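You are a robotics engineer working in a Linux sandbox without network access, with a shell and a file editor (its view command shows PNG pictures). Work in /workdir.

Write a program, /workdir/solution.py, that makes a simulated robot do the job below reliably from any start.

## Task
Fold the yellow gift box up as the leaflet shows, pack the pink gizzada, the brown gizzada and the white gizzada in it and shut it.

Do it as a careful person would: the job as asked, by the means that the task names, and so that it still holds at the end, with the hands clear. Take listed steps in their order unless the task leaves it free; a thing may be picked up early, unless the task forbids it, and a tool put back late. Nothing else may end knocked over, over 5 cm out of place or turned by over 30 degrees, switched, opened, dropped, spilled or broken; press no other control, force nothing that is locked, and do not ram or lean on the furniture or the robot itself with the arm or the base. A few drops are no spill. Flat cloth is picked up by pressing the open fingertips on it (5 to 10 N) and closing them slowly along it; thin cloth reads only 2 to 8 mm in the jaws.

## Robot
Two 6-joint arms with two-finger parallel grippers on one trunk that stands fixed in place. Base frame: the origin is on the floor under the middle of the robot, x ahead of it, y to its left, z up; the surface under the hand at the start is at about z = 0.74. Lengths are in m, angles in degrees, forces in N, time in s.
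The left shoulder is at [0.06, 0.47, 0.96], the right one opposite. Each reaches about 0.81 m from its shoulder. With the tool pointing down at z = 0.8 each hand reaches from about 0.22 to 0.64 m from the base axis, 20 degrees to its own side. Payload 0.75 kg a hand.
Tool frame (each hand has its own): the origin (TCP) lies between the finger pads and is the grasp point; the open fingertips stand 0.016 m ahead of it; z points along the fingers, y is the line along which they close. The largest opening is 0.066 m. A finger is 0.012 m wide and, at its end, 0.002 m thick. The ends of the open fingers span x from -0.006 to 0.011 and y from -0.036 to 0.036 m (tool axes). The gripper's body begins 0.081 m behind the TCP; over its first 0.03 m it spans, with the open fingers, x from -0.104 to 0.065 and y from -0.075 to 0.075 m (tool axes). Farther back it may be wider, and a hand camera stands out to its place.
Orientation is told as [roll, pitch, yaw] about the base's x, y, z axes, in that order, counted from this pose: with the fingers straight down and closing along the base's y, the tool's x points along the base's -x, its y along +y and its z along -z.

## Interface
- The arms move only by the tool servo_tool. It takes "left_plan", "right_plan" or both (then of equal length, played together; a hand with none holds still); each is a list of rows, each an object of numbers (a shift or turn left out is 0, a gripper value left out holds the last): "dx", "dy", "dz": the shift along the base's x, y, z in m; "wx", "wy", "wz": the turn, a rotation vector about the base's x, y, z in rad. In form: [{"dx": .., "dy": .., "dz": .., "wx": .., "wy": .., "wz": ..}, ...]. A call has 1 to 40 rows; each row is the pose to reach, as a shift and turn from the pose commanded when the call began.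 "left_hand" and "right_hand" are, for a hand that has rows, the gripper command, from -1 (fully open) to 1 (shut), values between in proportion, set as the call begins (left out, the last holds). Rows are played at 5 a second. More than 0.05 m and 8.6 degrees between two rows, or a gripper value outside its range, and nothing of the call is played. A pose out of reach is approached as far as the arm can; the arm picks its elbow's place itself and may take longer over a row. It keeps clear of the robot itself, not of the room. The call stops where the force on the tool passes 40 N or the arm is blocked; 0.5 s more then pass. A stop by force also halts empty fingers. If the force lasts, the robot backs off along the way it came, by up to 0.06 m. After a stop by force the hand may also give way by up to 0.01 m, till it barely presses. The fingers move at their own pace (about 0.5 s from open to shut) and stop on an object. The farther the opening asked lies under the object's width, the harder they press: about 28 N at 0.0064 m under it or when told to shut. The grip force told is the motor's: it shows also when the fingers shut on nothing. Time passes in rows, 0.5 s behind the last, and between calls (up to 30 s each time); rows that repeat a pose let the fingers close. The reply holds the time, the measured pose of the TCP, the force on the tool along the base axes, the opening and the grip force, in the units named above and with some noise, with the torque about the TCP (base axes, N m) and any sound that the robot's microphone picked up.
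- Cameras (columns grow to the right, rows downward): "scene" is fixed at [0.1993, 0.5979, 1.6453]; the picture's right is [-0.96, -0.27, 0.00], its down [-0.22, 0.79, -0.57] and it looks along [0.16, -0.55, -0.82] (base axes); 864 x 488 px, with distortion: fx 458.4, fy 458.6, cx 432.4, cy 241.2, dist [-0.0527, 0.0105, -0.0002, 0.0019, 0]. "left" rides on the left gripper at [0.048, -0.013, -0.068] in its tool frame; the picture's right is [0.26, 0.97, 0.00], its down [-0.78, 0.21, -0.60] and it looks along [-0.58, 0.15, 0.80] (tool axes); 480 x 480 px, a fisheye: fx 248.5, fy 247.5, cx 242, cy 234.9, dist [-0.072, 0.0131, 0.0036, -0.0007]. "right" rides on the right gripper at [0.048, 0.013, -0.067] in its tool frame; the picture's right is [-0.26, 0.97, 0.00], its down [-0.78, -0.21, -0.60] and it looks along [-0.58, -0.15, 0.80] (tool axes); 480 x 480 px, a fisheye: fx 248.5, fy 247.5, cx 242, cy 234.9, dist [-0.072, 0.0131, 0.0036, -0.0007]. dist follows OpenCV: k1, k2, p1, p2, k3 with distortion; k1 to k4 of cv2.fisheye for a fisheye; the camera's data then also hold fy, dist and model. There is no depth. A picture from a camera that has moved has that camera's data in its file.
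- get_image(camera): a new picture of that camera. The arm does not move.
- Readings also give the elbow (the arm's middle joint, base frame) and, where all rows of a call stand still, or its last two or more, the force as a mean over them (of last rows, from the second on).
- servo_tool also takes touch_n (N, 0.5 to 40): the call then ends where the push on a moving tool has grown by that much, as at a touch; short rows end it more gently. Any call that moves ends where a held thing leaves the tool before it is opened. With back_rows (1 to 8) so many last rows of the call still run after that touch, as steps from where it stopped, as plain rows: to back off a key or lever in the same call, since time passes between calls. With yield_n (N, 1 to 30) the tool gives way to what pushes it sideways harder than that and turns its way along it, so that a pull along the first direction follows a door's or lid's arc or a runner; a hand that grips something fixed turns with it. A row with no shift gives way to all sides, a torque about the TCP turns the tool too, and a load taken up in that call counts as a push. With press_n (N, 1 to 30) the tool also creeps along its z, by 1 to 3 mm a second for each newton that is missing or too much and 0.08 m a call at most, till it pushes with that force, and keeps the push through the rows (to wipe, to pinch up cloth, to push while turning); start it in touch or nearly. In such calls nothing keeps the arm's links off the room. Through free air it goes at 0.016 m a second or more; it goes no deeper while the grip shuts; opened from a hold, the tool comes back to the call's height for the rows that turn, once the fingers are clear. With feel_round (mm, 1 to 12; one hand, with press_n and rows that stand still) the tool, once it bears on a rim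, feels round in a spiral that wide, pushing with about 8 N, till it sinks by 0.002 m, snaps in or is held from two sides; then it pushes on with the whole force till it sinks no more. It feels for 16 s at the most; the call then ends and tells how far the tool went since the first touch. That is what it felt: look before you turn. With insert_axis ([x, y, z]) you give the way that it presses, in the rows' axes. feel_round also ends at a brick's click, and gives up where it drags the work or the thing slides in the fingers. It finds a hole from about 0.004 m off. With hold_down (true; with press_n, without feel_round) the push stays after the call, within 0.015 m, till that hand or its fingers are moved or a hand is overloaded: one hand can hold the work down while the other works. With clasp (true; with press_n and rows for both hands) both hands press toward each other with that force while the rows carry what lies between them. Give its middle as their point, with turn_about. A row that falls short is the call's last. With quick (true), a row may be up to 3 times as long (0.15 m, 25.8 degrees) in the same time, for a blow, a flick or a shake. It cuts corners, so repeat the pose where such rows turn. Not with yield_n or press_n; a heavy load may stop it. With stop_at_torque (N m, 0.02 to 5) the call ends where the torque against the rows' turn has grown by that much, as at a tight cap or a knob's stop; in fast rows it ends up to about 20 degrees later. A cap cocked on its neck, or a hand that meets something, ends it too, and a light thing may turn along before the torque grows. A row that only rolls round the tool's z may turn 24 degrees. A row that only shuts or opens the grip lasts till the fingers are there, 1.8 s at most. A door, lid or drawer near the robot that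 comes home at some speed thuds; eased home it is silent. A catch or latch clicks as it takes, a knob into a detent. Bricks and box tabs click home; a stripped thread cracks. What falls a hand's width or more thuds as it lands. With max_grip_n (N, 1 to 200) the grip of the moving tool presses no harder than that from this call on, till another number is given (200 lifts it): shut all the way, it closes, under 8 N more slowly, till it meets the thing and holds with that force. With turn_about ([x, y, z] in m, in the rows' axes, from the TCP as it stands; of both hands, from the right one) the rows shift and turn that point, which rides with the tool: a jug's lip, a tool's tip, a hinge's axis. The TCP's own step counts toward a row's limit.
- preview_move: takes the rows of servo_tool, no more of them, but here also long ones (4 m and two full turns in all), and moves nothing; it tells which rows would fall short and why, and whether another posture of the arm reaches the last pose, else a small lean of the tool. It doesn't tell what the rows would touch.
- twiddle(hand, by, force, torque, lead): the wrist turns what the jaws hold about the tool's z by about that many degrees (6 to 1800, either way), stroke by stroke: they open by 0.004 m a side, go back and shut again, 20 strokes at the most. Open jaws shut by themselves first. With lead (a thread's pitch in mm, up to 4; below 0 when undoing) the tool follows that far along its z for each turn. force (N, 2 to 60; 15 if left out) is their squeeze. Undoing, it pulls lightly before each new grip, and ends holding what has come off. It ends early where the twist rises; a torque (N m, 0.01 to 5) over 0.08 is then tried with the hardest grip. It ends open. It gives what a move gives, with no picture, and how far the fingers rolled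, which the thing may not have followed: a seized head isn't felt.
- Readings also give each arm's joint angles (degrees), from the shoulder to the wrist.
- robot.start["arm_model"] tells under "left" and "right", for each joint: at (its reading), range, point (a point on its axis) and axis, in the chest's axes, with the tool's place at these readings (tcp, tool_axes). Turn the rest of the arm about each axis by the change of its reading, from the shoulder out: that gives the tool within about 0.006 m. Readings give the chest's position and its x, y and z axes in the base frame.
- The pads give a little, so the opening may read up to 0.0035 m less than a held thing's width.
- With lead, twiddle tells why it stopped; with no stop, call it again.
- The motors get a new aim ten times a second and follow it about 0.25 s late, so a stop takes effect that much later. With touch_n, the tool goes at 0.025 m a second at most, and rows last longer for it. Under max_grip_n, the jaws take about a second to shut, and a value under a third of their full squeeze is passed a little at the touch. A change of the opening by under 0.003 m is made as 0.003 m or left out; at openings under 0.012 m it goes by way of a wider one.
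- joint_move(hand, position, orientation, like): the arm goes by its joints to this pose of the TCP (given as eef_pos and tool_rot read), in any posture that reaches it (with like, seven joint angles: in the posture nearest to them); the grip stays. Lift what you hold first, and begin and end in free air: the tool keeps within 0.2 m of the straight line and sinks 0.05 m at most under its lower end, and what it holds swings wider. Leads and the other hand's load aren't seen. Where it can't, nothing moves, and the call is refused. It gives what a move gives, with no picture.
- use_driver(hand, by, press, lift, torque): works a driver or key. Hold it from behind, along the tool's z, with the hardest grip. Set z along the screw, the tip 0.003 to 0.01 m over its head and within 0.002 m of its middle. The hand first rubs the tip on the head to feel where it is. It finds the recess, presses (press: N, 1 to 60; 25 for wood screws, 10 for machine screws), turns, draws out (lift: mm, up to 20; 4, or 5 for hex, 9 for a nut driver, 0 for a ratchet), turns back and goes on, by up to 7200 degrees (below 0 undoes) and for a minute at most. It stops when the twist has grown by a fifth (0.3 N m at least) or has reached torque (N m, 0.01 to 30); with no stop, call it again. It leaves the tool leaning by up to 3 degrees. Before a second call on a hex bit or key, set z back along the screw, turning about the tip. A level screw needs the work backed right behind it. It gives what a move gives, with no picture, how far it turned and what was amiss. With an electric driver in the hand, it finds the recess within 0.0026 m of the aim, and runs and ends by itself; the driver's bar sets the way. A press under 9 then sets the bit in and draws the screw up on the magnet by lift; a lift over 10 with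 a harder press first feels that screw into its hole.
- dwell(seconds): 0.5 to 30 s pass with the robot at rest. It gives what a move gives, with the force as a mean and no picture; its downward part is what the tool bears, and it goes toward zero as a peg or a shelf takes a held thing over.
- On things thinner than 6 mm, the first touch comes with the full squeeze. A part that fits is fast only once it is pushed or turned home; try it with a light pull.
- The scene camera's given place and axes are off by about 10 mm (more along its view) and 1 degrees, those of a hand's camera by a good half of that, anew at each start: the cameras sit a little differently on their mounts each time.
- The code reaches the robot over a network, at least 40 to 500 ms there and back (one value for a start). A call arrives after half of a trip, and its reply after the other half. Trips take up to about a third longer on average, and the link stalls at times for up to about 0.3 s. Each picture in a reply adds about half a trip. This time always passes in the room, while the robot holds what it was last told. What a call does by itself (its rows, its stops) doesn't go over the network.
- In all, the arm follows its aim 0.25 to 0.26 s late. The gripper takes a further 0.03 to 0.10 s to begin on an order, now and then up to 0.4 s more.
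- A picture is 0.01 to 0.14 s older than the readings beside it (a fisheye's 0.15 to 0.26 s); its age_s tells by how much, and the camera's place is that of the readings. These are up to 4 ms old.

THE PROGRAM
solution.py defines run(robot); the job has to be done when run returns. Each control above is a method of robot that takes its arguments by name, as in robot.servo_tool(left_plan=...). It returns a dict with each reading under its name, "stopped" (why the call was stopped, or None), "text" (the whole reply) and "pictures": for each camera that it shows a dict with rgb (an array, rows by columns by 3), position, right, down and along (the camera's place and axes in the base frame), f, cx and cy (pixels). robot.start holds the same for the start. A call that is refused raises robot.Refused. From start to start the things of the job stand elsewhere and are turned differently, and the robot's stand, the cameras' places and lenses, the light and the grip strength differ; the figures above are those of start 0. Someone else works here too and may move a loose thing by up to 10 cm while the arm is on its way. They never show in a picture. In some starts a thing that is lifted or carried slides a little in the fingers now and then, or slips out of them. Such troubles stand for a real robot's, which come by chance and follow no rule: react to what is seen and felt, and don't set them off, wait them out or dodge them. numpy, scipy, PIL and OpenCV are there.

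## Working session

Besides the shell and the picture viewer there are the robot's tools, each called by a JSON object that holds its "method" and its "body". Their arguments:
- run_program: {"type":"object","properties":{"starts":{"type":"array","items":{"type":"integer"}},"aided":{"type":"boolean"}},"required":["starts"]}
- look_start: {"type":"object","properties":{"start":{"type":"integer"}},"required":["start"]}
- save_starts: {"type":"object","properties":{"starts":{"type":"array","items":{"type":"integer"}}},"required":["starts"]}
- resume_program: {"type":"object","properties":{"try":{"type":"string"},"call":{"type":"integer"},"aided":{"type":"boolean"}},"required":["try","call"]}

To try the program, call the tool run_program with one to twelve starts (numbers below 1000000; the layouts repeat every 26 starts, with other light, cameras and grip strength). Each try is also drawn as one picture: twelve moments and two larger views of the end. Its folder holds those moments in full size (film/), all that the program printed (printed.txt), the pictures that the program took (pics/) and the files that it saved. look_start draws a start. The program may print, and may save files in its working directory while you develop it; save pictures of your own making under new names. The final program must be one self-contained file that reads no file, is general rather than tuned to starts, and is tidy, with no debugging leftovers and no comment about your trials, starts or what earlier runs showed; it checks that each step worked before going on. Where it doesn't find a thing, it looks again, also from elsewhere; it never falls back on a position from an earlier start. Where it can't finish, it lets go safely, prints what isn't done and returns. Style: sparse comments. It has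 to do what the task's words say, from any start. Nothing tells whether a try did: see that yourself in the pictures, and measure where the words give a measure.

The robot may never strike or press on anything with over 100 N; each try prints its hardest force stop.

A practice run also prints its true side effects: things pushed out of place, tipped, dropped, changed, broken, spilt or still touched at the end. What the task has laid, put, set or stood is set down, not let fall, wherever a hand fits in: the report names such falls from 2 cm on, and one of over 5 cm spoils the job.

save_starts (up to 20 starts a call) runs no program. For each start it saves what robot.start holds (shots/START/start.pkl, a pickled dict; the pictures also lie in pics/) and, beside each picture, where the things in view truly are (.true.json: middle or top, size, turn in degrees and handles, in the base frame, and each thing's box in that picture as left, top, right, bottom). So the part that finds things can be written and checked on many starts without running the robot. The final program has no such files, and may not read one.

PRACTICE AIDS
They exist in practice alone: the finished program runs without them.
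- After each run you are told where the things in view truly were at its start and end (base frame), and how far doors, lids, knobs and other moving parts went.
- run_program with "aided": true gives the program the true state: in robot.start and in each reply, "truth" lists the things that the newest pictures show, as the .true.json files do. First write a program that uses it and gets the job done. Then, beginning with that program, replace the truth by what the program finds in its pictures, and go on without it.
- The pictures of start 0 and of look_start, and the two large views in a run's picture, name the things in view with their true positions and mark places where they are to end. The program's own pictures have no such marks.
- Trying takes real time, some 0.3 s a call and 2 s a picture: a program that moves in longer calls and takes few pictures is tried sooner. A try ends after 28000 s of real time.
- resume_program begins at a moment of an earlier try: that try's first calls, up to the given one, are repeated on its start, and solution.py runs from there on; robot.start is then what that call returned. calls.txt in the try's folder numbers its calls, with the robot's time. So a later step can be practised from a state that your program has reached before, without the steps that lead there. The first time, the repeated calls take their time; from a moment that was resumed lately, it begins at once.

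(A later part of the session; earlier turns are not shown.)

```bash
cd /workdir && ls && wc -l *.py && cat core.py
```

```text
__pycache__
blank.py
cam.py
core.py
d.sh
dev.py
fit22.pkl
geo.py
kin.py
lib.py
m.png
mont.py
old
ops.py
p.sh
pics
rig.py
runs
shots
solution.py
start0
tab.py
vis.py
   78 blank.py
   24 cam.py
  262 core.py
  133 dev.py
   96 geo.py
   40 kin.py
   77 lib.py
   20 mont.py
  348 ops.py
   84 rig.py
    4 solution.py
   18 tab.py
   48 vis.py
 1232 total
from collections import namedtuple

import cv2
import numpy as np
from scipy.optimize import least_squares
from scipy.spatial.transform import Rotation

LEFT, RIGHT = -1, 1
NAME = {LEFT: 'left', RIGHT: 'right'}
TABLE = 740.
ZERO = np.zeros(3)


class Trouble(Exception):
    pass


class Slipped(Trouble):
    pass


# ---------------------------------------------------------------- geometry (mm, degrees, N)

def vec(*v):
    return np.array(v, float)


def norm(v):
    return np.linalg.norm(v, axis=-1)


def sin(a):
    return np.sin(np.radians(a))


def cos(a):
    return np.cos(np.radians(a))


def wrap(a):
    return (a + 180) % 360 - 180


def about(axis, a):
    c, s, i, j = cos(a), sin(a), (axis + 1) % 3, (axis + 2) % 3
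    R = np.eye(3)
    R[i, i], R[i, j], R[j, i], R[j, j] = c, -s, s, c
    return R


def exp_rot(v):
    return Rotation.from_rotvec(np.radians(v)).as_matrix()


def log_rot(R):
    return np.degrees(Rotation.from_matrix(R).as_rotvec())


# ---------------------------------------------------------------- arms

DOWN = np.diag([-1., 1, -1])
FLANGE = np.array([[0, 0, 1.], [0, 1, 0], [-1, 0, 0]])
TIP = vec(2.5, 0, 16)
UPPER, FORE, HAND = vec(60, 0, 300), 300., 199.7
LIMITS = np.array([[-175, -100, 4, -175, 6, -175], [175, 69, 175, 175, 124, 175]])
STIFFNESS = np.radians([80, 230, 200, 40, 70, 20]) * 1000
SAG = vec(0, .155, .15, .4, .4, 0)
FRICTION, FRICTION_BY_LOAD = vec(.27, .17, .44, .18, .17, .25), vec(0, .068, 0, 0, 0, 0)

# a pose of the fingertips, with the force and moment that they are to exert there
Way = namedtuple('Way', 'p R force moment', defaults=(ZERO, ZERO))


def shoulder(k):
    return vec(60, -470 * k, 960)


def chain(k, q):
    p, R, axes, joints = shoulder(k), np.eye(3), [], []
    links = (ZERO, UPPER, (FORE, 0, 0), ZERO, ZERO, (HAND, 0, 0))
    for axis, sign, angle, link in zip((2, 1, 1, 0, 1, 0), (k, 1, 1, k, 1, k), q - vec(0, 0, 90, 0, 0, 0), links):
        axes.append(R[:, axis] * sign)
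        joints.append(p)
        R = R @ about(axis, sign * angle)
        p = p + R @ link
    R = R @ FLANGE
    return p + R @ TIP, R, np.array(axes), np.array(joints)


def inverse(k, p, R):
    w = p - R @ TIP - HAND * R[:, 2] - shoulder(k)
    r, d, upper = norm(w[:2]), norm(w), norm(UPPER)
    bend = np.arccos(np.clip((upper ** 2 + d * d - FORE ** 2) / (2 * upper * d), -1, 1))
    u = np.pi / 2 - np.arctan2(w[2], r) - bend
    swing, dip = np.degrees([np.arctan2(w[1], w[0]), np.arctan2(upper * np.cos(u) - w[2], r - upper * np.sin(u))])
    lift = np.degrees(u - np.arctan2(UPPER[0], UPPER[2]))
    M = (about(2, swing) @ about(1, dip)).T @ R @ FLANGE.T
    a, b, c = np.degrees([np.arctan2(M[1, 0], -M[2, 0]), np.arccos(np.clip(M[0, 0], -1, 1)), np.arctan2(M[0, 1], M[0, 2])])
    return vec(k * swing, lift, dip - lift + 90, k * a, b, k * c)


def gravity_load(R, axes, joints):
    fore = (joints[3] - joints[2]) / FORE
    mass = vec(0, .8, .32, .41, .12, .75)
    centre = np.array([joints[0], joints[1] + .65 * (joints[2] - joints[1]), joints[2] + 100 * fore,
                       joints[2] + 250 * fore, joints[3] + 40 * R[:, 2], joints[3] + R @ (-12, 0, 110)])
    lever = np.array([mass[j:] @ (centre[j:] - joints[j]) for j in range(6)])
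    return (np.cross(lever, (0, 0, -9.81e-3)) * axes).sum(1)


def read_pose(reply, k):
    R = Rotation.from_euler('xyz', reply[NAME[k] + '_tool_rot'], degrees=True).as_matrix() @ DOWN
    return 1000 * vec(*reply[NAME[k] + '_eef_pos']) + R @ TIP, R


def true_pose(k, q, errors):
    """Pose of the fingertips at joint readings q; errors: 6 joint zeros, 3 of the base, 6 of the camera's mount."""
    p, R = chain(k, q + errors[:6])[:2]
    return p + errors[6:9], R


class Arm:
    def __init__(self, k, reply):
        self.k, self.errors = k, np.zeros(15)
        self.read(reply)
        self.forget()

    def read(self, reply):
        self.q = inverse(self.k, *read_pose(reply, self.k))
        self.width = 1000 * reply[NAME[self.k] + '_width']

    def forget(self):
        self.goal, self.heading = self.q, np.zeros(6)
        self.command = self.aim(self.pose())

    def pose(self):
        return Way(*true_pose(self.k, self.q, self.errors))

    def fingertip(self, finger):
        """Lowest corner of a fingertip; finger is 1 or -1 along the closing line, mirrored for the left hand."""
        p, R = self.pose()[:2]
        return p + R @ (-6 * np.sign(R[2, 0]), self.k * finger * self.width / 2, 0)

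    def target(self):
        return Way(*true_pose(self.k, self.goal, self.errors), *self.load)

    def solve(self, way):
        return inverse(self.k, way.p - self.errors[6:9], way.R) - self.errors[:6]

    def reaches(self, way, margin=0):
        q = self.solve(way)
        return (q > LIMITS[0] + margin).all() and (q < LIMITS[1] - margin).all()

    def catch_up(self, way):
        """Unless the hand is to press on something, joints that have stuck off their goal set out from where they are."""
        if norm(way.force) < 1:
            self.goal = np.where(abs(self.q - self.goal) > .2, self.q, self.goal)

    def aim(self, way):
        """The pose to command so that the soft joints come to rest at way and exert its force."""
        q = self.solve(way)
        self.heading = np.clip(self.heading + (q - self.goal) / .1, -1, 1)
        self.goal, self.load = q, way[2:]
        p, R, axes, joints = chain(self.k, q)
        weight = gravity_load(R, axes, joints)
        torque = np.cross(axes, p - joints) @ way.force + axes @ way.moment
        slack = self.heading * (FRICTION + FRICTION_BY_LOAD * abs(weight))
        return chain(self.k, q + slack - SAG * weight + torque / STIFFNESS)[:2]

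    def swing(self, a, b):
        """Ways along the line from a to b, turned as by even motion of the joints, which keeps the wrist in range."""
        qa, qb = self.solve(a), self.solve(b)
        steps = np.linspace(0, 1, 3 + int(abs(qb - qa).max() / 12))[1:]
        return [Way(a.p + (b.p - a.p) * t, true_pose(self.k, qa + (qb - qa) * t, self.errors)[1]) for t in steps]


def between(a, b, t):
    mix = lambda u, v: u + (v - u) * t
    return Way(mix(a.p, b.p), exp_rot(log_rot(b.R @ a.R.T) * t) @ a.R, mix(a.force, b.force), mix(a.moment, b.moment))


class Rig:
    def __init__(self, robot):
        self.robot, self.reply = robot, robot.start
        self.arm = {k: Arm(k, robot.start) for k in NAME}
        self.clicks = 0

    def take(self, reply):
        self.reply = reply
        self.clicks += 'click' in reply['text']
        for arm in self.arm.values():
            arm.read(reply)

    def synchronise(self):
        """Rows count from the commanded pose, which is known only after an absolute move."""
        for k, arm in self.arm.items():
            arm.forget()
            now = arm.pose()
            p, R = arm.aim(Way(now.p + (0, 0, 5), now.R))
            rpy = Rotation.from_matrix(R @ DOWN).as_euler('xyz', degrees=True)
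            self.take(self.robot.joint_move(hand=NAME[k], position=list((p - R @ TIP) / 1000), orientation=list(rpy)))
            arm.command = p, R

    def move(self, paths, speed=120, turn=35, rest=0, opening=None, grip=None):
        """Plays each hand's way or list of ways; opening (mm) goes to all the hands that move, or by hand."""
        legs, ends = {}, {}
        for k, path in paths.items():
            legs[k] = [self.arm[k].target()] + (path if isinstance(path, list) else [path])
            ends[k] = np.cumsum([0] + [max(norm(b.p - a.p) / speed, norm(log_rot(b.R @ a.R.T)) / turn,
                                           norm(b.force - a.force) / 25, 1e-3) for a, b in zip(legs[k], legs[k][1:])])
        n = int(np.ceil(5 * max(t[-1] for t in ends.values())))
        ways = {}
        for k, leg in legs.items():
            at = np.interp(np.linspace(0, ends[k][-1], n + 1)[1:-1], ends[k], range(len(leg)))
            ways[k] = [between(leg[int(t)], leg[int(t) + 1], t % 1) for t in at] + leg[-1:]
        for k in ways:
            if not all(self.arm[k].reaches(w) for w in ways[k]):
                raise Trouble(f'the {NAME[k]} hand cannot reach there')
        for k in ways:
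            self.arm[k].catch_up(ways[k][0])
        rows = {k: [self.arm[k].aim(w) for w in ways[k] + ways[k][-1:] * rest] for k in ways}
        rows = self.refine(rows)
        options = {} if grip is None else {'max_grip_n': grip}
        if opening is not None:
            for k, width in (opening if isinstance(opening, dict) else dict.fromkeys(rows, opening)).items():
                options[NAME[k] + '_hand'] = float(np.clip(1 - width / 33, -1, 1))
        for i in range(0, max(map(len, rows.values())), 40):
            self.play({k: x[i:i + 40] for k, x in rows.items()}, dict(options))

    def refine(self, rows):
        """Splits the steps that are too long for one row."""
        steps = {k: [Way(*pose) for pose in [self.arm[k].command] + rows[k]] for k in rows}
        steps = {k: list(zip(w, w[1:])) for k, w in steps.items()}
        parts = np.max([[1 + int(norm(log_rot(b.R @ a.R.T)) / 8.3) for a, b in s] for s in steps.values()], axis=0)
        return {k: [between(a, b, (i + 1) / n)[:2] for (a, b), n in zip(s, parts) for i in range(n)] for k, s in steps.items()}

    def play(self, rows, options):
        for k, poses in rows.items():
            p0, R0 = self.arm[k].command
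            steps = [np.r_[(p - R @ TIP - p0 + R0 @ TIP) / 1000, np.radians(log_rot(R @ R0.T))] for p, R in poses]
            options[NAME[k] + '_plan'] = [dict(zip(('dx', 'dy', 'dz', 'wx', 'wy', 'wz'), s.tolist())) for s in steps]
            self.arm[k].command = poses[-1]
        self.take(self.robot.servo_tool(**options))
        if self.reply['stopped'] or 'out of reach' in self.reply['text']:
            for arm in self.arm.values():
                arm.forget()
            why = self.reply['stopped'] or 'out of reach'
            raise (Slipped if 'left the tool' in why else Trouble)(f'a move was cut short ({why})')

    def travel(self, goals, over, opening=None):
        """Goes up to a height over the table, across, and down to each hand's way."""
        paths = {}
        for k, goal in goals.items():
            a, b = (Way(vec(*w.p[:2], max(w.p[2], TABLE + over)), w.R) for w in (self.arm[k].target(), goal))
            paths[k] = [a] + self.arm[k].swing(a, b) + [goal]
        self.move(paths, speed=150, turn=36, opening=opening, grip=None if opening is None else 200)

    def jaws(self, hands, opening, grip=None, rest=3):
        self.move({k: self.arm[k].target() for k in hands}, opening=opening, grip=grip, rest=rest)

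    def wait(self, seconds):
        self.take(self.robot.dwell(seconds=seconds))
```

```bash
cd /workdir && cat blank.py && cat ops.py
```

```text
from core import *

# ---------------------------------------------------------------- the box (x along it, y toward the lid)

CARD = 3.
WALL_Y, SIDE_X, EAR_X, WING_X, WALL, LID, TOP, INNER = 51.6, 108.2, 105., 97., 48., 99.5, 6.9, 46.


def mirrored(half):
    return half + [(-x, y) for x, y in half[::-1]]


# panel: (the panel that carries it, a point of its crease, the crease's axis and sense, outline on the flat blank)
PANELS = {
    'floor': (None, (0, 0), 0, 1, mirrored([(108.2, -51.6), (108.2, 51.6)])),
    'F': ('floor', (0, -51.6), 0, -1, mirrored([(105, -99.6), (105, -51.6)])),
    'B': ('floor', (0, 51.6), 0, 1, mirrored([(105, 51.6), (105, 99.6)])),
    'L': ('B', (0, 99.6), 0, 1, mirrored([(97, 99.6), (97, 199.1)])),
    'T': ('L', (0, 199.1), 0, 1, mirrored([(92.4, 199.1), (92.4, 222), (86, 236), (73, 241.5)])),
}
for side, sign in (('l', LEFT), ('r', RIGHT)):
    for part, carrier, crease, shape in (
            ('fe', 'F', 105, [(105, -97.5), (128, -97.5), (151, -83), (151, -57), (147, -52.5), (105, -52.5)]),
            ('be', 'B', 105, [(105, 52.5), (147, 52.5), (151, 57), (151, 83), (128, 97.5), (105, 97.5)]),
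            ('w', 'L', 97, [(97, 101), (112, 107), (126, 125), (137, 153), (137, 178), (97, 194)]),
            ('o', 'floor', 108.2, [(108.2, -51.6), (156.3, -51.6), (156.3, 51.6), (108.2, 51.6)]),
            ('t', side + 'o', 156.3, [(156.3, -48.5), (163.2, -48.5), (163.2, 48.5), (156.3, 48.5)]),
            ('i', side + 't', 163.2, [(163.2, -48.5), (209, -46), (209, 46), (163.2, 48.5)])):
        PANELS[side + part] = (carrier, (sign * crease, 0), 1, -sign, [(sign * x, y) for x, y in shape[::sign]])
HINGES = list(PANELS)[1:]


def folded(angle):
    """For each panel, the turn and shift that take it from the flat blank to its place."""
    poses = {'floor': (np.eye(3), ZERO)}
    for name in HINGES:
        carrier, point, axis, sense, _ = PANELS[name]
        (R, t), turn, point = poses[carrier], about(axis, sense * angle[name]), vec(*point, CARD / 2)
        poses[name] = R @ turn, t + R @ (point - turn @ point)
    return poses


class Box:
    def __init__(self):
        self.place, self.angle = vec(0, 0, 0), dict.fromkeys(HINGES, 0.)

    @property
    def yaw(self):
        return self.place[2]

    def world(self, p):
        return p @ about(2, self.yaw).T + vec(*self.place[:2], TABLE)

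    def local(self, p):
        return (p - vec(*self.place[:2], TABLE)) @ about(2, self.yaw)

    def point(self, panel, p, **angles):
        R, t = folded({**self.angle, **angles})[panel]
        return R @ p + t

    def way(self, k, p, facing=0, tilt=0, lean=0, finger=0, force=ZERO, corner=True):
        """A way in the box's frame, told for the right hand and mirrored for the left.

        facing: bearing of the camera's side of the hand; tilt: slope of the closing line; lean: turn about that line.
        p and force belong to the lowest corner of a fingertip that lies finger mm along the closing line."""
        R = about(2, facing) @ about(0, tilt) @ about(1, lean) @ np.diag([1., -1, -1])
        arm = R @ vec(np.clip(lean, -6, 6) * corner, finger, 0)
        M = about(2, self.yaw) @ np.diag([k, 1., 1])
        force = M @ force
        return Way(self.world((p - arm) * vec(k, 1, 1)), M @ R @ np.diag([1., k, 1]), force, np.cross(M @ arm, force))

    def grasp(self, k, panel, x, y, bearing, back=0, force=ZERO, **angles):
        """A way with the pads on both faces of a panel; x, y and the bearing of the wrist are told on the flat blank."""
        turn, shift = folded({**self.angle, **angles})[panel]
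        R = turn @ about(2, bearing) @ np.array([[0, 0, -1.], [1, 0, 0], [0, -1, 0]])
        p = turn @ vec(x, y, CARD / 2) + shift - back * R[:, 2]
        M = about(2, self.yaw) @ np.diag([k, 1., 1])
        return Way(self.world(p * vec(k, 1, 1)), M @ R @ np.diag([1., k, 1]), M @ force)
from blank import *

SWEEP = (29, 13), (20, 25), (6, 31), (-10, 31), (-22, 27)


class Job(Rig):
    def __init__(self, robot):
        super().__init__(robot)
        self.box = Box()

    def note(self, tag=''):
        pass

    def raise_hands(self, hands, by, opening=None):
        ways = {k: self.arm[k].target() for k in hands}
        self.move({k: [Way(w.p, w.R), Way(w.p + (0, 0, by), w.R)] for k, w in ways.items()}, opening=opening)

    def pin(self, k, x, y, force, tilt, lean, facing=0, over=30):
        way = lambda z, f=0: self.box.way(k, (x, y, z), facing, tilt, lean, force=(0, 0, -f))
        self.travel({k: way(30)}, over, opening=0)
        self.move({k: [way(12), way(CARD), way(CARD, force)]}, speed=40, rest=1)

    def pry(self, hands, x, y, facing, lean, grip, end=-28):
        """Bends up a flat flap: one fingertip holds the blank down at x, y while the other lifts the flap's edge."""
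        level = dict.fromkeys(hands, .8)

        def ways(z, tilt, width=66, press=0):
            return {k: self.box.way(k, (x, y, z), facing, level[k] + tilt, lean, -width / 2, (0, 0, -press)) for k in hands}

        def arc(tilts, press=12):
            return {k: [ways(2, t, np.interp(t, (-30, 0), (55, 59)), press)[k] for t in tilts] for k in hands}

        self.travel(ways(14, 4), 50, opening=66)
        self.move({k: [ways(5, 4)[k], ways(5, 4, press=7)[k]] for k in hands}, speed=25, rest=2)
        table = {k: self.arm[k].fingertip(1)[2] for k in hands}
        for _ in range(3):
            self.move(ways(2, 0, press=12), rest=2)
            hover = {k: self.arm[k].fingertip(1)[2] - table[k] for k in hands}
            for k in hands:
                level[k] += (hover[k] + .35) / 1.15 if hover[k] > .3 else -1
            print('   hover', {k: round(h, 1) for k, h in hover.items()}, level)
            if min(hover.values()) > .3:
                break
            level.update({k: level[k] - (h + .35) / 1.15 for k, h in hover.items() if h > .3})
        self.move(ways(2, 0, press=12))
        self.move(ways(2, 0, 59, 12), opening=44, grip=grip, rest=5)
        self.note('grip')
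        self.move(arc((-1, -2.5)), turn=4)
        self.move(arc(np.linspace(-4, end, 5)), turn=18)
        self.note('lift')
        held = min(self.arm[k].width for k in hands) > 48
        if held:
            self.wait(4)
        self.move(arc((-20, -12), 8), turn=25)
        self.move(ways(35, 0), opening=66, speed=60)
        self.note('free')
        return held

    def lift_front(self):
        return self.pry(NAME, 78, -39, 0, 22, 13)

    def bear_down(self, k, most=26):
        """Presses harder till the fingertips are down at their way."""
        for _ in range(3):
            way = self.arm[k].target()
            short = self.arm[k].pose().p[2] - way.p[2]
            print('   short', round(short, 1), way.force.round())
            if short < .8 or way.force[2] <= -most:
                break
            self.move({k: way._replace(force=vec(*way.force[:2], max(way.force[2] - 2 * short, -most)))}, rest=2)

    def fold_front(self):
        def way(a, r, deep=0, force=ZERO):
            p = (24, -WALL_Y - r * cos(a) - CARD / 2 * sin(a), CARD / 2 * (1 - cos(a)) + r * sin(a) - deep)
            return self.box.way(RIGHT, p, 0, 3, 40, 33, force)
        start = self.box.angle['F']
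        deep = min(WALL * sin(start) - 2, 9)
        self.travel({RIGHT: way(0, 55, -20)}, 0)
        self.pin(LEFT, 6, 12, 22, 0, 40)
        self.move({RIGHT: [way(0, 55, -2), way(start, WALL, deep)]}, speed=40)
        up = [way(a, WALL, deep, (0, np.interp(a, (30, 90), (8, 6)), 4 * cos(a))) for a in np.linspace(start, 90, 8)]
        over = [way(a, WALL - deep, 0, np.interp(a, (130, 153), (7, 14)) * vec(0, .7 * sin(a), cos(a))) for a in np.linspace(100, 153, 6)]
        self.move({LEFT: self.arm[LEFT].target()._replace(force=self.box.way(LEFT, ZERO, force=(0, -3, -22)).force)})
        self.move({RIGHT: up + over}, speed=40)
        self.note('down')
        self.wait(6)
        self.note('dwell')
        self.move({RIGHT: [way(a, WALL - deep) for a in (150, 130, 110, 90, 70)] + [way(70, 80)]}, speed=50)
        self.raise_hands([LEFT], 60)
        self.park([RIGHT])
        self.box.angle['F'] = 86
        self.note('free')

    def park(self, hands, over=90):
        self.travel({k: self.box.way(k, (190, -45, 100), 0, 0, 15) for k in hands}, over)

    def hold(self, k, lift=0, tip=0, press=0, up=0):
        """The way of a hand that has the front wall between its pads; tip leans the wall outward."""
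        return self.box.way(k, (42, -WALL_Y - (14 + up) * sin(tip), (14 + up) * cos(tip) + CARD / 2 + lift), 0, tip, self.lean, force=(0, 0, -press))

    def clamp(self, k, x, y, lean=32):
        """Takes the front wall, slides the box to x, y, square to the robot, and holds it down."""
        tip, self.lean = np.clip(90 - self.box.angle['F'], -5, 6), lean
        self.travel({k: self.hold(k, 0, tip, up=46)}, 70, opening=44)
        self.move({k: self.hold(k, 0, tip)}, speed=60)
        self.jaws([k], 0, grip=25, rest=4)
        self.note('clamped')
        self.box.place = vec(x, y, -90)
        self.move({k: [self.hold(k, 0, tip), self.hold(k, press=10)]}, speed=40, turn=15, rest=2)
        self.note('placed')

    def unclamp(self, k):
        self.move({k: self.hold(k)}, speed=40)
        self.jaws([k], 36)
        self.move({k: self.hold(k, up=55)})

    def fold_back(self):
        box = self.box

        def scoop(x, z, width=30):
            return box.way(RIGHT, (x, 163, z), 90, 50, 0, width / 2)

        def carry(a, press=0, bend=1):
            wing, bearing = np.interp(a, (10, 40, 70, 110, 148), (38, 22, 8, 0, -12)), np.interp(a, (10, 70), (0, 25))
            force = 3.2 * bend * vec(0, -sin(a), cos(a)) - press * vec(0, cos(a), sin(a))
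            return box.grasp(RIGHT, 'rw', 116, 163, bearing, force=force, B=a, L=6 * bend * min(a / 30, 1), rw=wing)

        def push(a, z=-1, press=0):
            return box.way(LEFT, box.point('B', (0, WALL_Y + 40, z), B=a), 0, 0, 20, force=(0, 0, -press))
        tip = min(90 - box.angle['F'], 3)
        self.travel({RIGHT: scoop(185, 14, 66)}, 50, opening=66)
        self.move({LEFT: self.hold(LEFT, 25, tip + 10)}, rest=2)
        self.note('hoisted')
        self.move({RIGHT: [scoop(170, 4, 66), scoop(120, 4, 66)]}, speed=50)
        self.note('under')
        self.unclamp(LEFT)
        self.pin(LEFT, 0, 6, 18, 22, 10, over=70)
        self.note('pinned')
        self.move({RIGHT: scoop(124, 14)}, opening=30, speed=30)
        self.move({RIGHT: carry(8, bend=0)}, opening=0, grip=25, speed=30, rest=3)
        self.note('grip')
        self.move({RIGHT: [carry(a) for a in np.linspace(20, 86, 6)] + [carry(86, 14)]}, speed=60)
        self.note('up')
        self.move({LEFT: [box.way(LEFT, p, 0, 22, 10) for p in ((0, 6, CARD), (0, -5, 70), (200, -30, 90))]})
        self.note('unpinned')
        self.move({RIGHT: [carry(a, np.interp(a, (90, 130), (14, 5))) for a in np.linspace(95, 138, 5)]}, speed=60)
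        self.note('over')
        self.travel({LEFT: push(138, -30)}, 130)
        self.move({LEFT: [push(138, -3), push(146, press=8), push(156, press=14)]}, speed=25)
        self.move({RIGHT: carry(148, bend=0)})
        self.note('pushed')
        self.bear_down(LEFT, 30)
        self.note('down')
        self.wait(8)
        self.note('dwell')
        self.move({LEFT: [push(145), push(138, -20)]}, speed=40)
        self.park([LEFT], 130)
        self.move({RIGHT: [carry(a, bend=0) for a in (130, 110, 90)]}, speed=60)
        self.jaws([RIGHT], 30)
        w = self.arm[RIGHT].target()
        self.move({RIGHT: Way(w.p - 50 * w.R[:, 2], w.R)})
        self.park([RIGHT])
        box.angle.update(B=90, rw=5)
        self.note('free')

    def fold_ear(self, k, side):
        """Sweeps an ear round with one finger and pinches it flat against its wall."""
        def way(u, v, width=0):
            return self.box.way(k, (EAR_X + u, side * (WALL_Y - v), 26), 0, 0, 56, side * width / 2, corner=False)
        self.travel({k: way(70, -52)}, 0, opening=0)
        self.move({k: [way(46 * cos(a) - 16, 46 * sin(a) - 12) for a in (-60, -40, -20, 0)]}, speed=70)
        self.note('swept')
        self.move({k: [way(u, v, 50) for u, v in ((29, 13), (20, 25), (6, 31), (-10, 31), (-22, 27))]}, opening=50, speed=45)
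        self.note('round')
        self.jaws([k], 0, grip=20, rest=15)
        self.note('pinched')
        self.jaws([k], 56)
        self.note('open')
        self.move({k: way(75, 2)}, speed=80)
        self.box.angle[NAME[k][0] + ('be' if side > 0 else 'fe')] = 97
        self.note('free')

    def fold_ears(self, k):
        self.travel({k: self.box.way(k, (215, -60, 75), 0, 0, 45)}, 0)
        for side in (-1, 1):
            self.fold_ear(k, side)
        self.park([k])

    def raise_side(self, k):
        box = self.box

        def hand(p, force=ZERO):
            return box.way(k, p, 90, 18, -9, 33, force, corner=False)

        def lift(a, more=0):
            bend = np.clip(a / 3, 0, 5) + more / 2
            edge = box.point('ri', (211, -5, 0), ro=a, rt=bend, ri=bend)
            total = a + 2 * bend
            slope, deep = max(total, 72), np.interp(total, (45, 85), (14, 15))
            along, normal = vec(cos(total), 0, sin(total)), vec(-sin(total), 0, cos(total))
            force = 1.5 * normal - np.interp(total, (40, 65), (4, 0)) * along
            return hand(edge - deep * vec(cos(slope), 0, sin(slope)), force)

        self.travel({k: hand((232, -5, 12))}, 40, opening=66)
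        self.move({-k: self.hold(-k, 20, 4)}, rest=2)
        self.note('hoisted')
        self.move({k: [hand((225, -5, 2)), hand((206, -5, 2), (-3, 0, 0))]}, speed=30)
        self.note('under')
        self.move({-k: [self.hold(-k), self.hold(-k, press=12)], k: [lift(8), lift(10)]}, speed=20)
        self.note('lowered')
        for a in ((15, 22), (30, 45), (60, 75, 90)):
            self.move({k: [lift(x) for x in a]}, speed=40)
            self.note(f'lift {a[-1]:.0f}')
        self.move({k: [lift(90, more) for more in (15, 30, 45)]}, speed=50)
        self.note('over')
        self.move({k: [hand(p) for p in ((110, -5, 95), (165, -5, 85), (190, -5, 100))]})
        box.angle.update({NAME[k][0] + part: a for part, a in zip('oti', (45, 10, 10))})
        self.note('free')

    def roll_side(self, k):
        box = self.box
        outer, top, inner = (box.angle[NAME[k][0] + part] for part in 'oti')

        def hand(p, tilt=15, width=48, force=ZERO):
            return box.way(k, p, 90, tilt, -9, -width / 2, force, corner=False)

        def face(a, z=-1):
            return box.point('ri', (197, -5, z), ro=a, rt=top, ri=inner)

        def roll(total):
            rt = np.interp(total, (90, 140, 200, 245, 270), (0, 36, 90, 90, 72))
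            p = box.point('ri', (np.interp(total, (205, 240), (197, 203)), -5, -1), ro=90, rt=rt, ri=total - 90 - rt)
            tilt = np.interp(total, (140, 160, 185, 215, 240), (15, 22, 20, 0, -15))
            width = min((110 - p[0]) * cos(tilt) - ((51 if tilt < 0 else p[2]) - p[2]) * sin(tilt), 48) if total > 170 else 48
            return hand(p, tilt, width, 4.5 * vec(-max(sin(total), 0), 0, cos(total))), width

        start = face(outer, -18)
        self.move({k: [hand(vec(start[0] + 5, -5, 110)), hand(start)]}, opening=48)
        self.move({k: [hand(face(a)) for a in np.linspace(outer, 90, 4)] + [roll(a)[0] for a in (140, 160, 170)]}, speed=50)
        self.note('upright')
        for total in (185, 200, 215, 226, 236, 245, 252, 260, 270):
            way, width = roll(total)
            try:
                self.move({k: way}, opening=width, speed=60, grip=200)
            except Slipped:
                self.move({k: way}, opening=width, speed=60)
            self.note(f'roll {total}')
        self.jaws([k], 0, grip=9, rest=5)
        self.note('squeeze')
        def pinch(z, tilt, press=0):
            return box.way(k, (105, -5, z), 90, tilt, -9, force=(0, 0, -press), corner=False)
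        self.move({k: pinch(17, -3)}, rest=2, turn=15)
        self.note('level')
        clicks = self.clicks
        for z, f in ((16, 10), (13, 18), (10, 24), (7, 28)):
            self.move({k: pinch(z, -3, f)}, rest=3)
            self.note('down')
            if self.clicks > clicks: break
        self.move({k: pinch(12, -3)})
        self.jaws([k], 44)
        self.note('open')
        self.raise_hands([k], 65)
        box.angle.update({NAME[k][0] + part: 90 for part in 'oti'})
        self.note('free')

    def fold_tuck(self):
        box = self.box
        hinge = box.point('L', (0, WALL_Y + WALL + LID, CARD / 2))

        def way(u, v, width=0, force=0):
            a = np.degrees(np.arctan2(max(v, 0), u))
            return box.way(RIGHT, hinge + (-35, -v, u), 0, 0, 20, width / 2, force * vec(0, -cos(a), -sin(a)), corner=False)

        def steady(x, force=ZERO):
            return box.way(LEFT, vec(x, hinge[1], hinge[2] - 27 + (x - 80) * .27), 0, 0, 75, force=force, corner=False)
        self.travel({LEFT: steady(165)}, 0, opening=44)
        self.move({LEFT: steady(80)}, speed=80)
        self.jaws([LEFT], 0, grip=200, rest=4)
        self.move({LEFT: steady(80, vec(0, 0, -12))})
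        self.note('steadied')
        self.travel({RIGHT: way(60, -24)}, 215, opening=0)
        self.move({RIGHT: [way(28, -24), way(28, -12)]}, speed=60)
        self.note('behind')
        for u, v in SWEEP[:4]:
            w = way(u, v, 50, 7)
            self.move({RIGHT: w, LEFT: steady(80, vec(0, 10 * u / np.hypot(u, v), -10))}, opening={RIGHT: 50}, speed=35)
            self.note('sweep')
        self.move({RIGHT: way(-20, 24, 28, 4), LEFT: steady(80)}, opening={RIGHT: 28}, speed=35, rest=1)
        self.note('astride')
        self.jaws([LEFT], 24)
        self.move({LEFT: steady(165)}, speed=80)
        self.note('alone')
        self.move({RIGHT: way(-24, 2)}, opening=0, grip=200, rest=3)
        self.note('pinched')
        self.wait(8)
        self.note('dwell')
        self.move({RIGHT: way(-24, 18)}, opening=64)
        self.note('open')
        self.move({RIGHT: way(25, 18)}, speed=60)
        box.angle['T'] = 102
        self.park([LEFT], 0)
        self.note('free')

    def ridge(self, k, x, ahead=0, up=0, force=ZERO, **angles):
        """A way with the shut fingertips on the crease between the lid and the tuck flap."""
        p = self.box.point('L', (x, WALL_Y + WALL + LID, CARD / 2), **angles) + (0, -ahead, up + CARD / 2)
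        return self.box.way(k, p, 90, 20, -5, force=force, corner=False)

    def fold_wing(self, k):
        box = self.box

        def way(u, v, width=0, force=0):
            a = np.degrees(np.arctan2(max(v, 0), u))
            p = box.point('L', (WING_X + u, WALL_Y + WALL + 48, CARD / 2 + v))
            return box.way(k, p, 0, 0, 70, width / 2, force * vec(-sin(a), -cos(a), 0), corner=False)
        self.travel({-k: self.ridge(-k, -30, 3, 20)}, 170, opening=0)
        self.move({-k: [self.ridge(-k, -30, 3), self.ridge(-k, -30, 3, 0, (0, 0, -16))]}, speed=30, rest=1)
        self.note('pinned')
        self.travel({k: way(80, -28)}, 0, opening=0)
        self.move({k: [way(26, -28), way(26, -12)]}, speed=70)
        self.note('behind')
        for u, v in SWEEP:
            self.move({k: way(.9 * u, v, 50, 5)}, opening=50, speed=45)
            self.note('sweep')
        self.move({k: way(-22, 27, 50)}, opening=0, grip=20, rest=13)
        self.note('pinched')
        self.jaws([k], 56)
        self.note('open')
        self.move({k: way(80, 2)}, speed=80)
        box.angle[NAME[k][0] + 'w'] = 96
        self.raise_hands([-k], 25)
        self.note('free')

    def shut(self, k):
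        def way(a, press=0):
            down, forward = np.interp(a, (0, 15, 45), (12, 9, 4)), np.interp(a, (0, 30), (3, 0))
            return self.ridge(k, 0, np.interp(a, (40, 80), (0, -10)), 0, (0, -forward, -down - press), L=a)
        self.travel({k: self.ridge(k, 0, 0, 20)}, 170, opening=0)
        self.move({k: [self.ridge(k, 0), self.ridge(k, 0, 0, 0, (0, 0, -12))]}, speed=30, rest=1)
        self.note('on')
        for a in (8, 15, 30, 45, 55, 62, 68, 75, 82, 90):
            self.move({k: way(a)}, speed=40)
            self.note(f'lid {a}')
        for f in (6, 14, 22):
            self.move({k: way(91, f)}, rest=3)
            self.note('press')
        self.raise_hands([k], 80)
        self.note('free')
```

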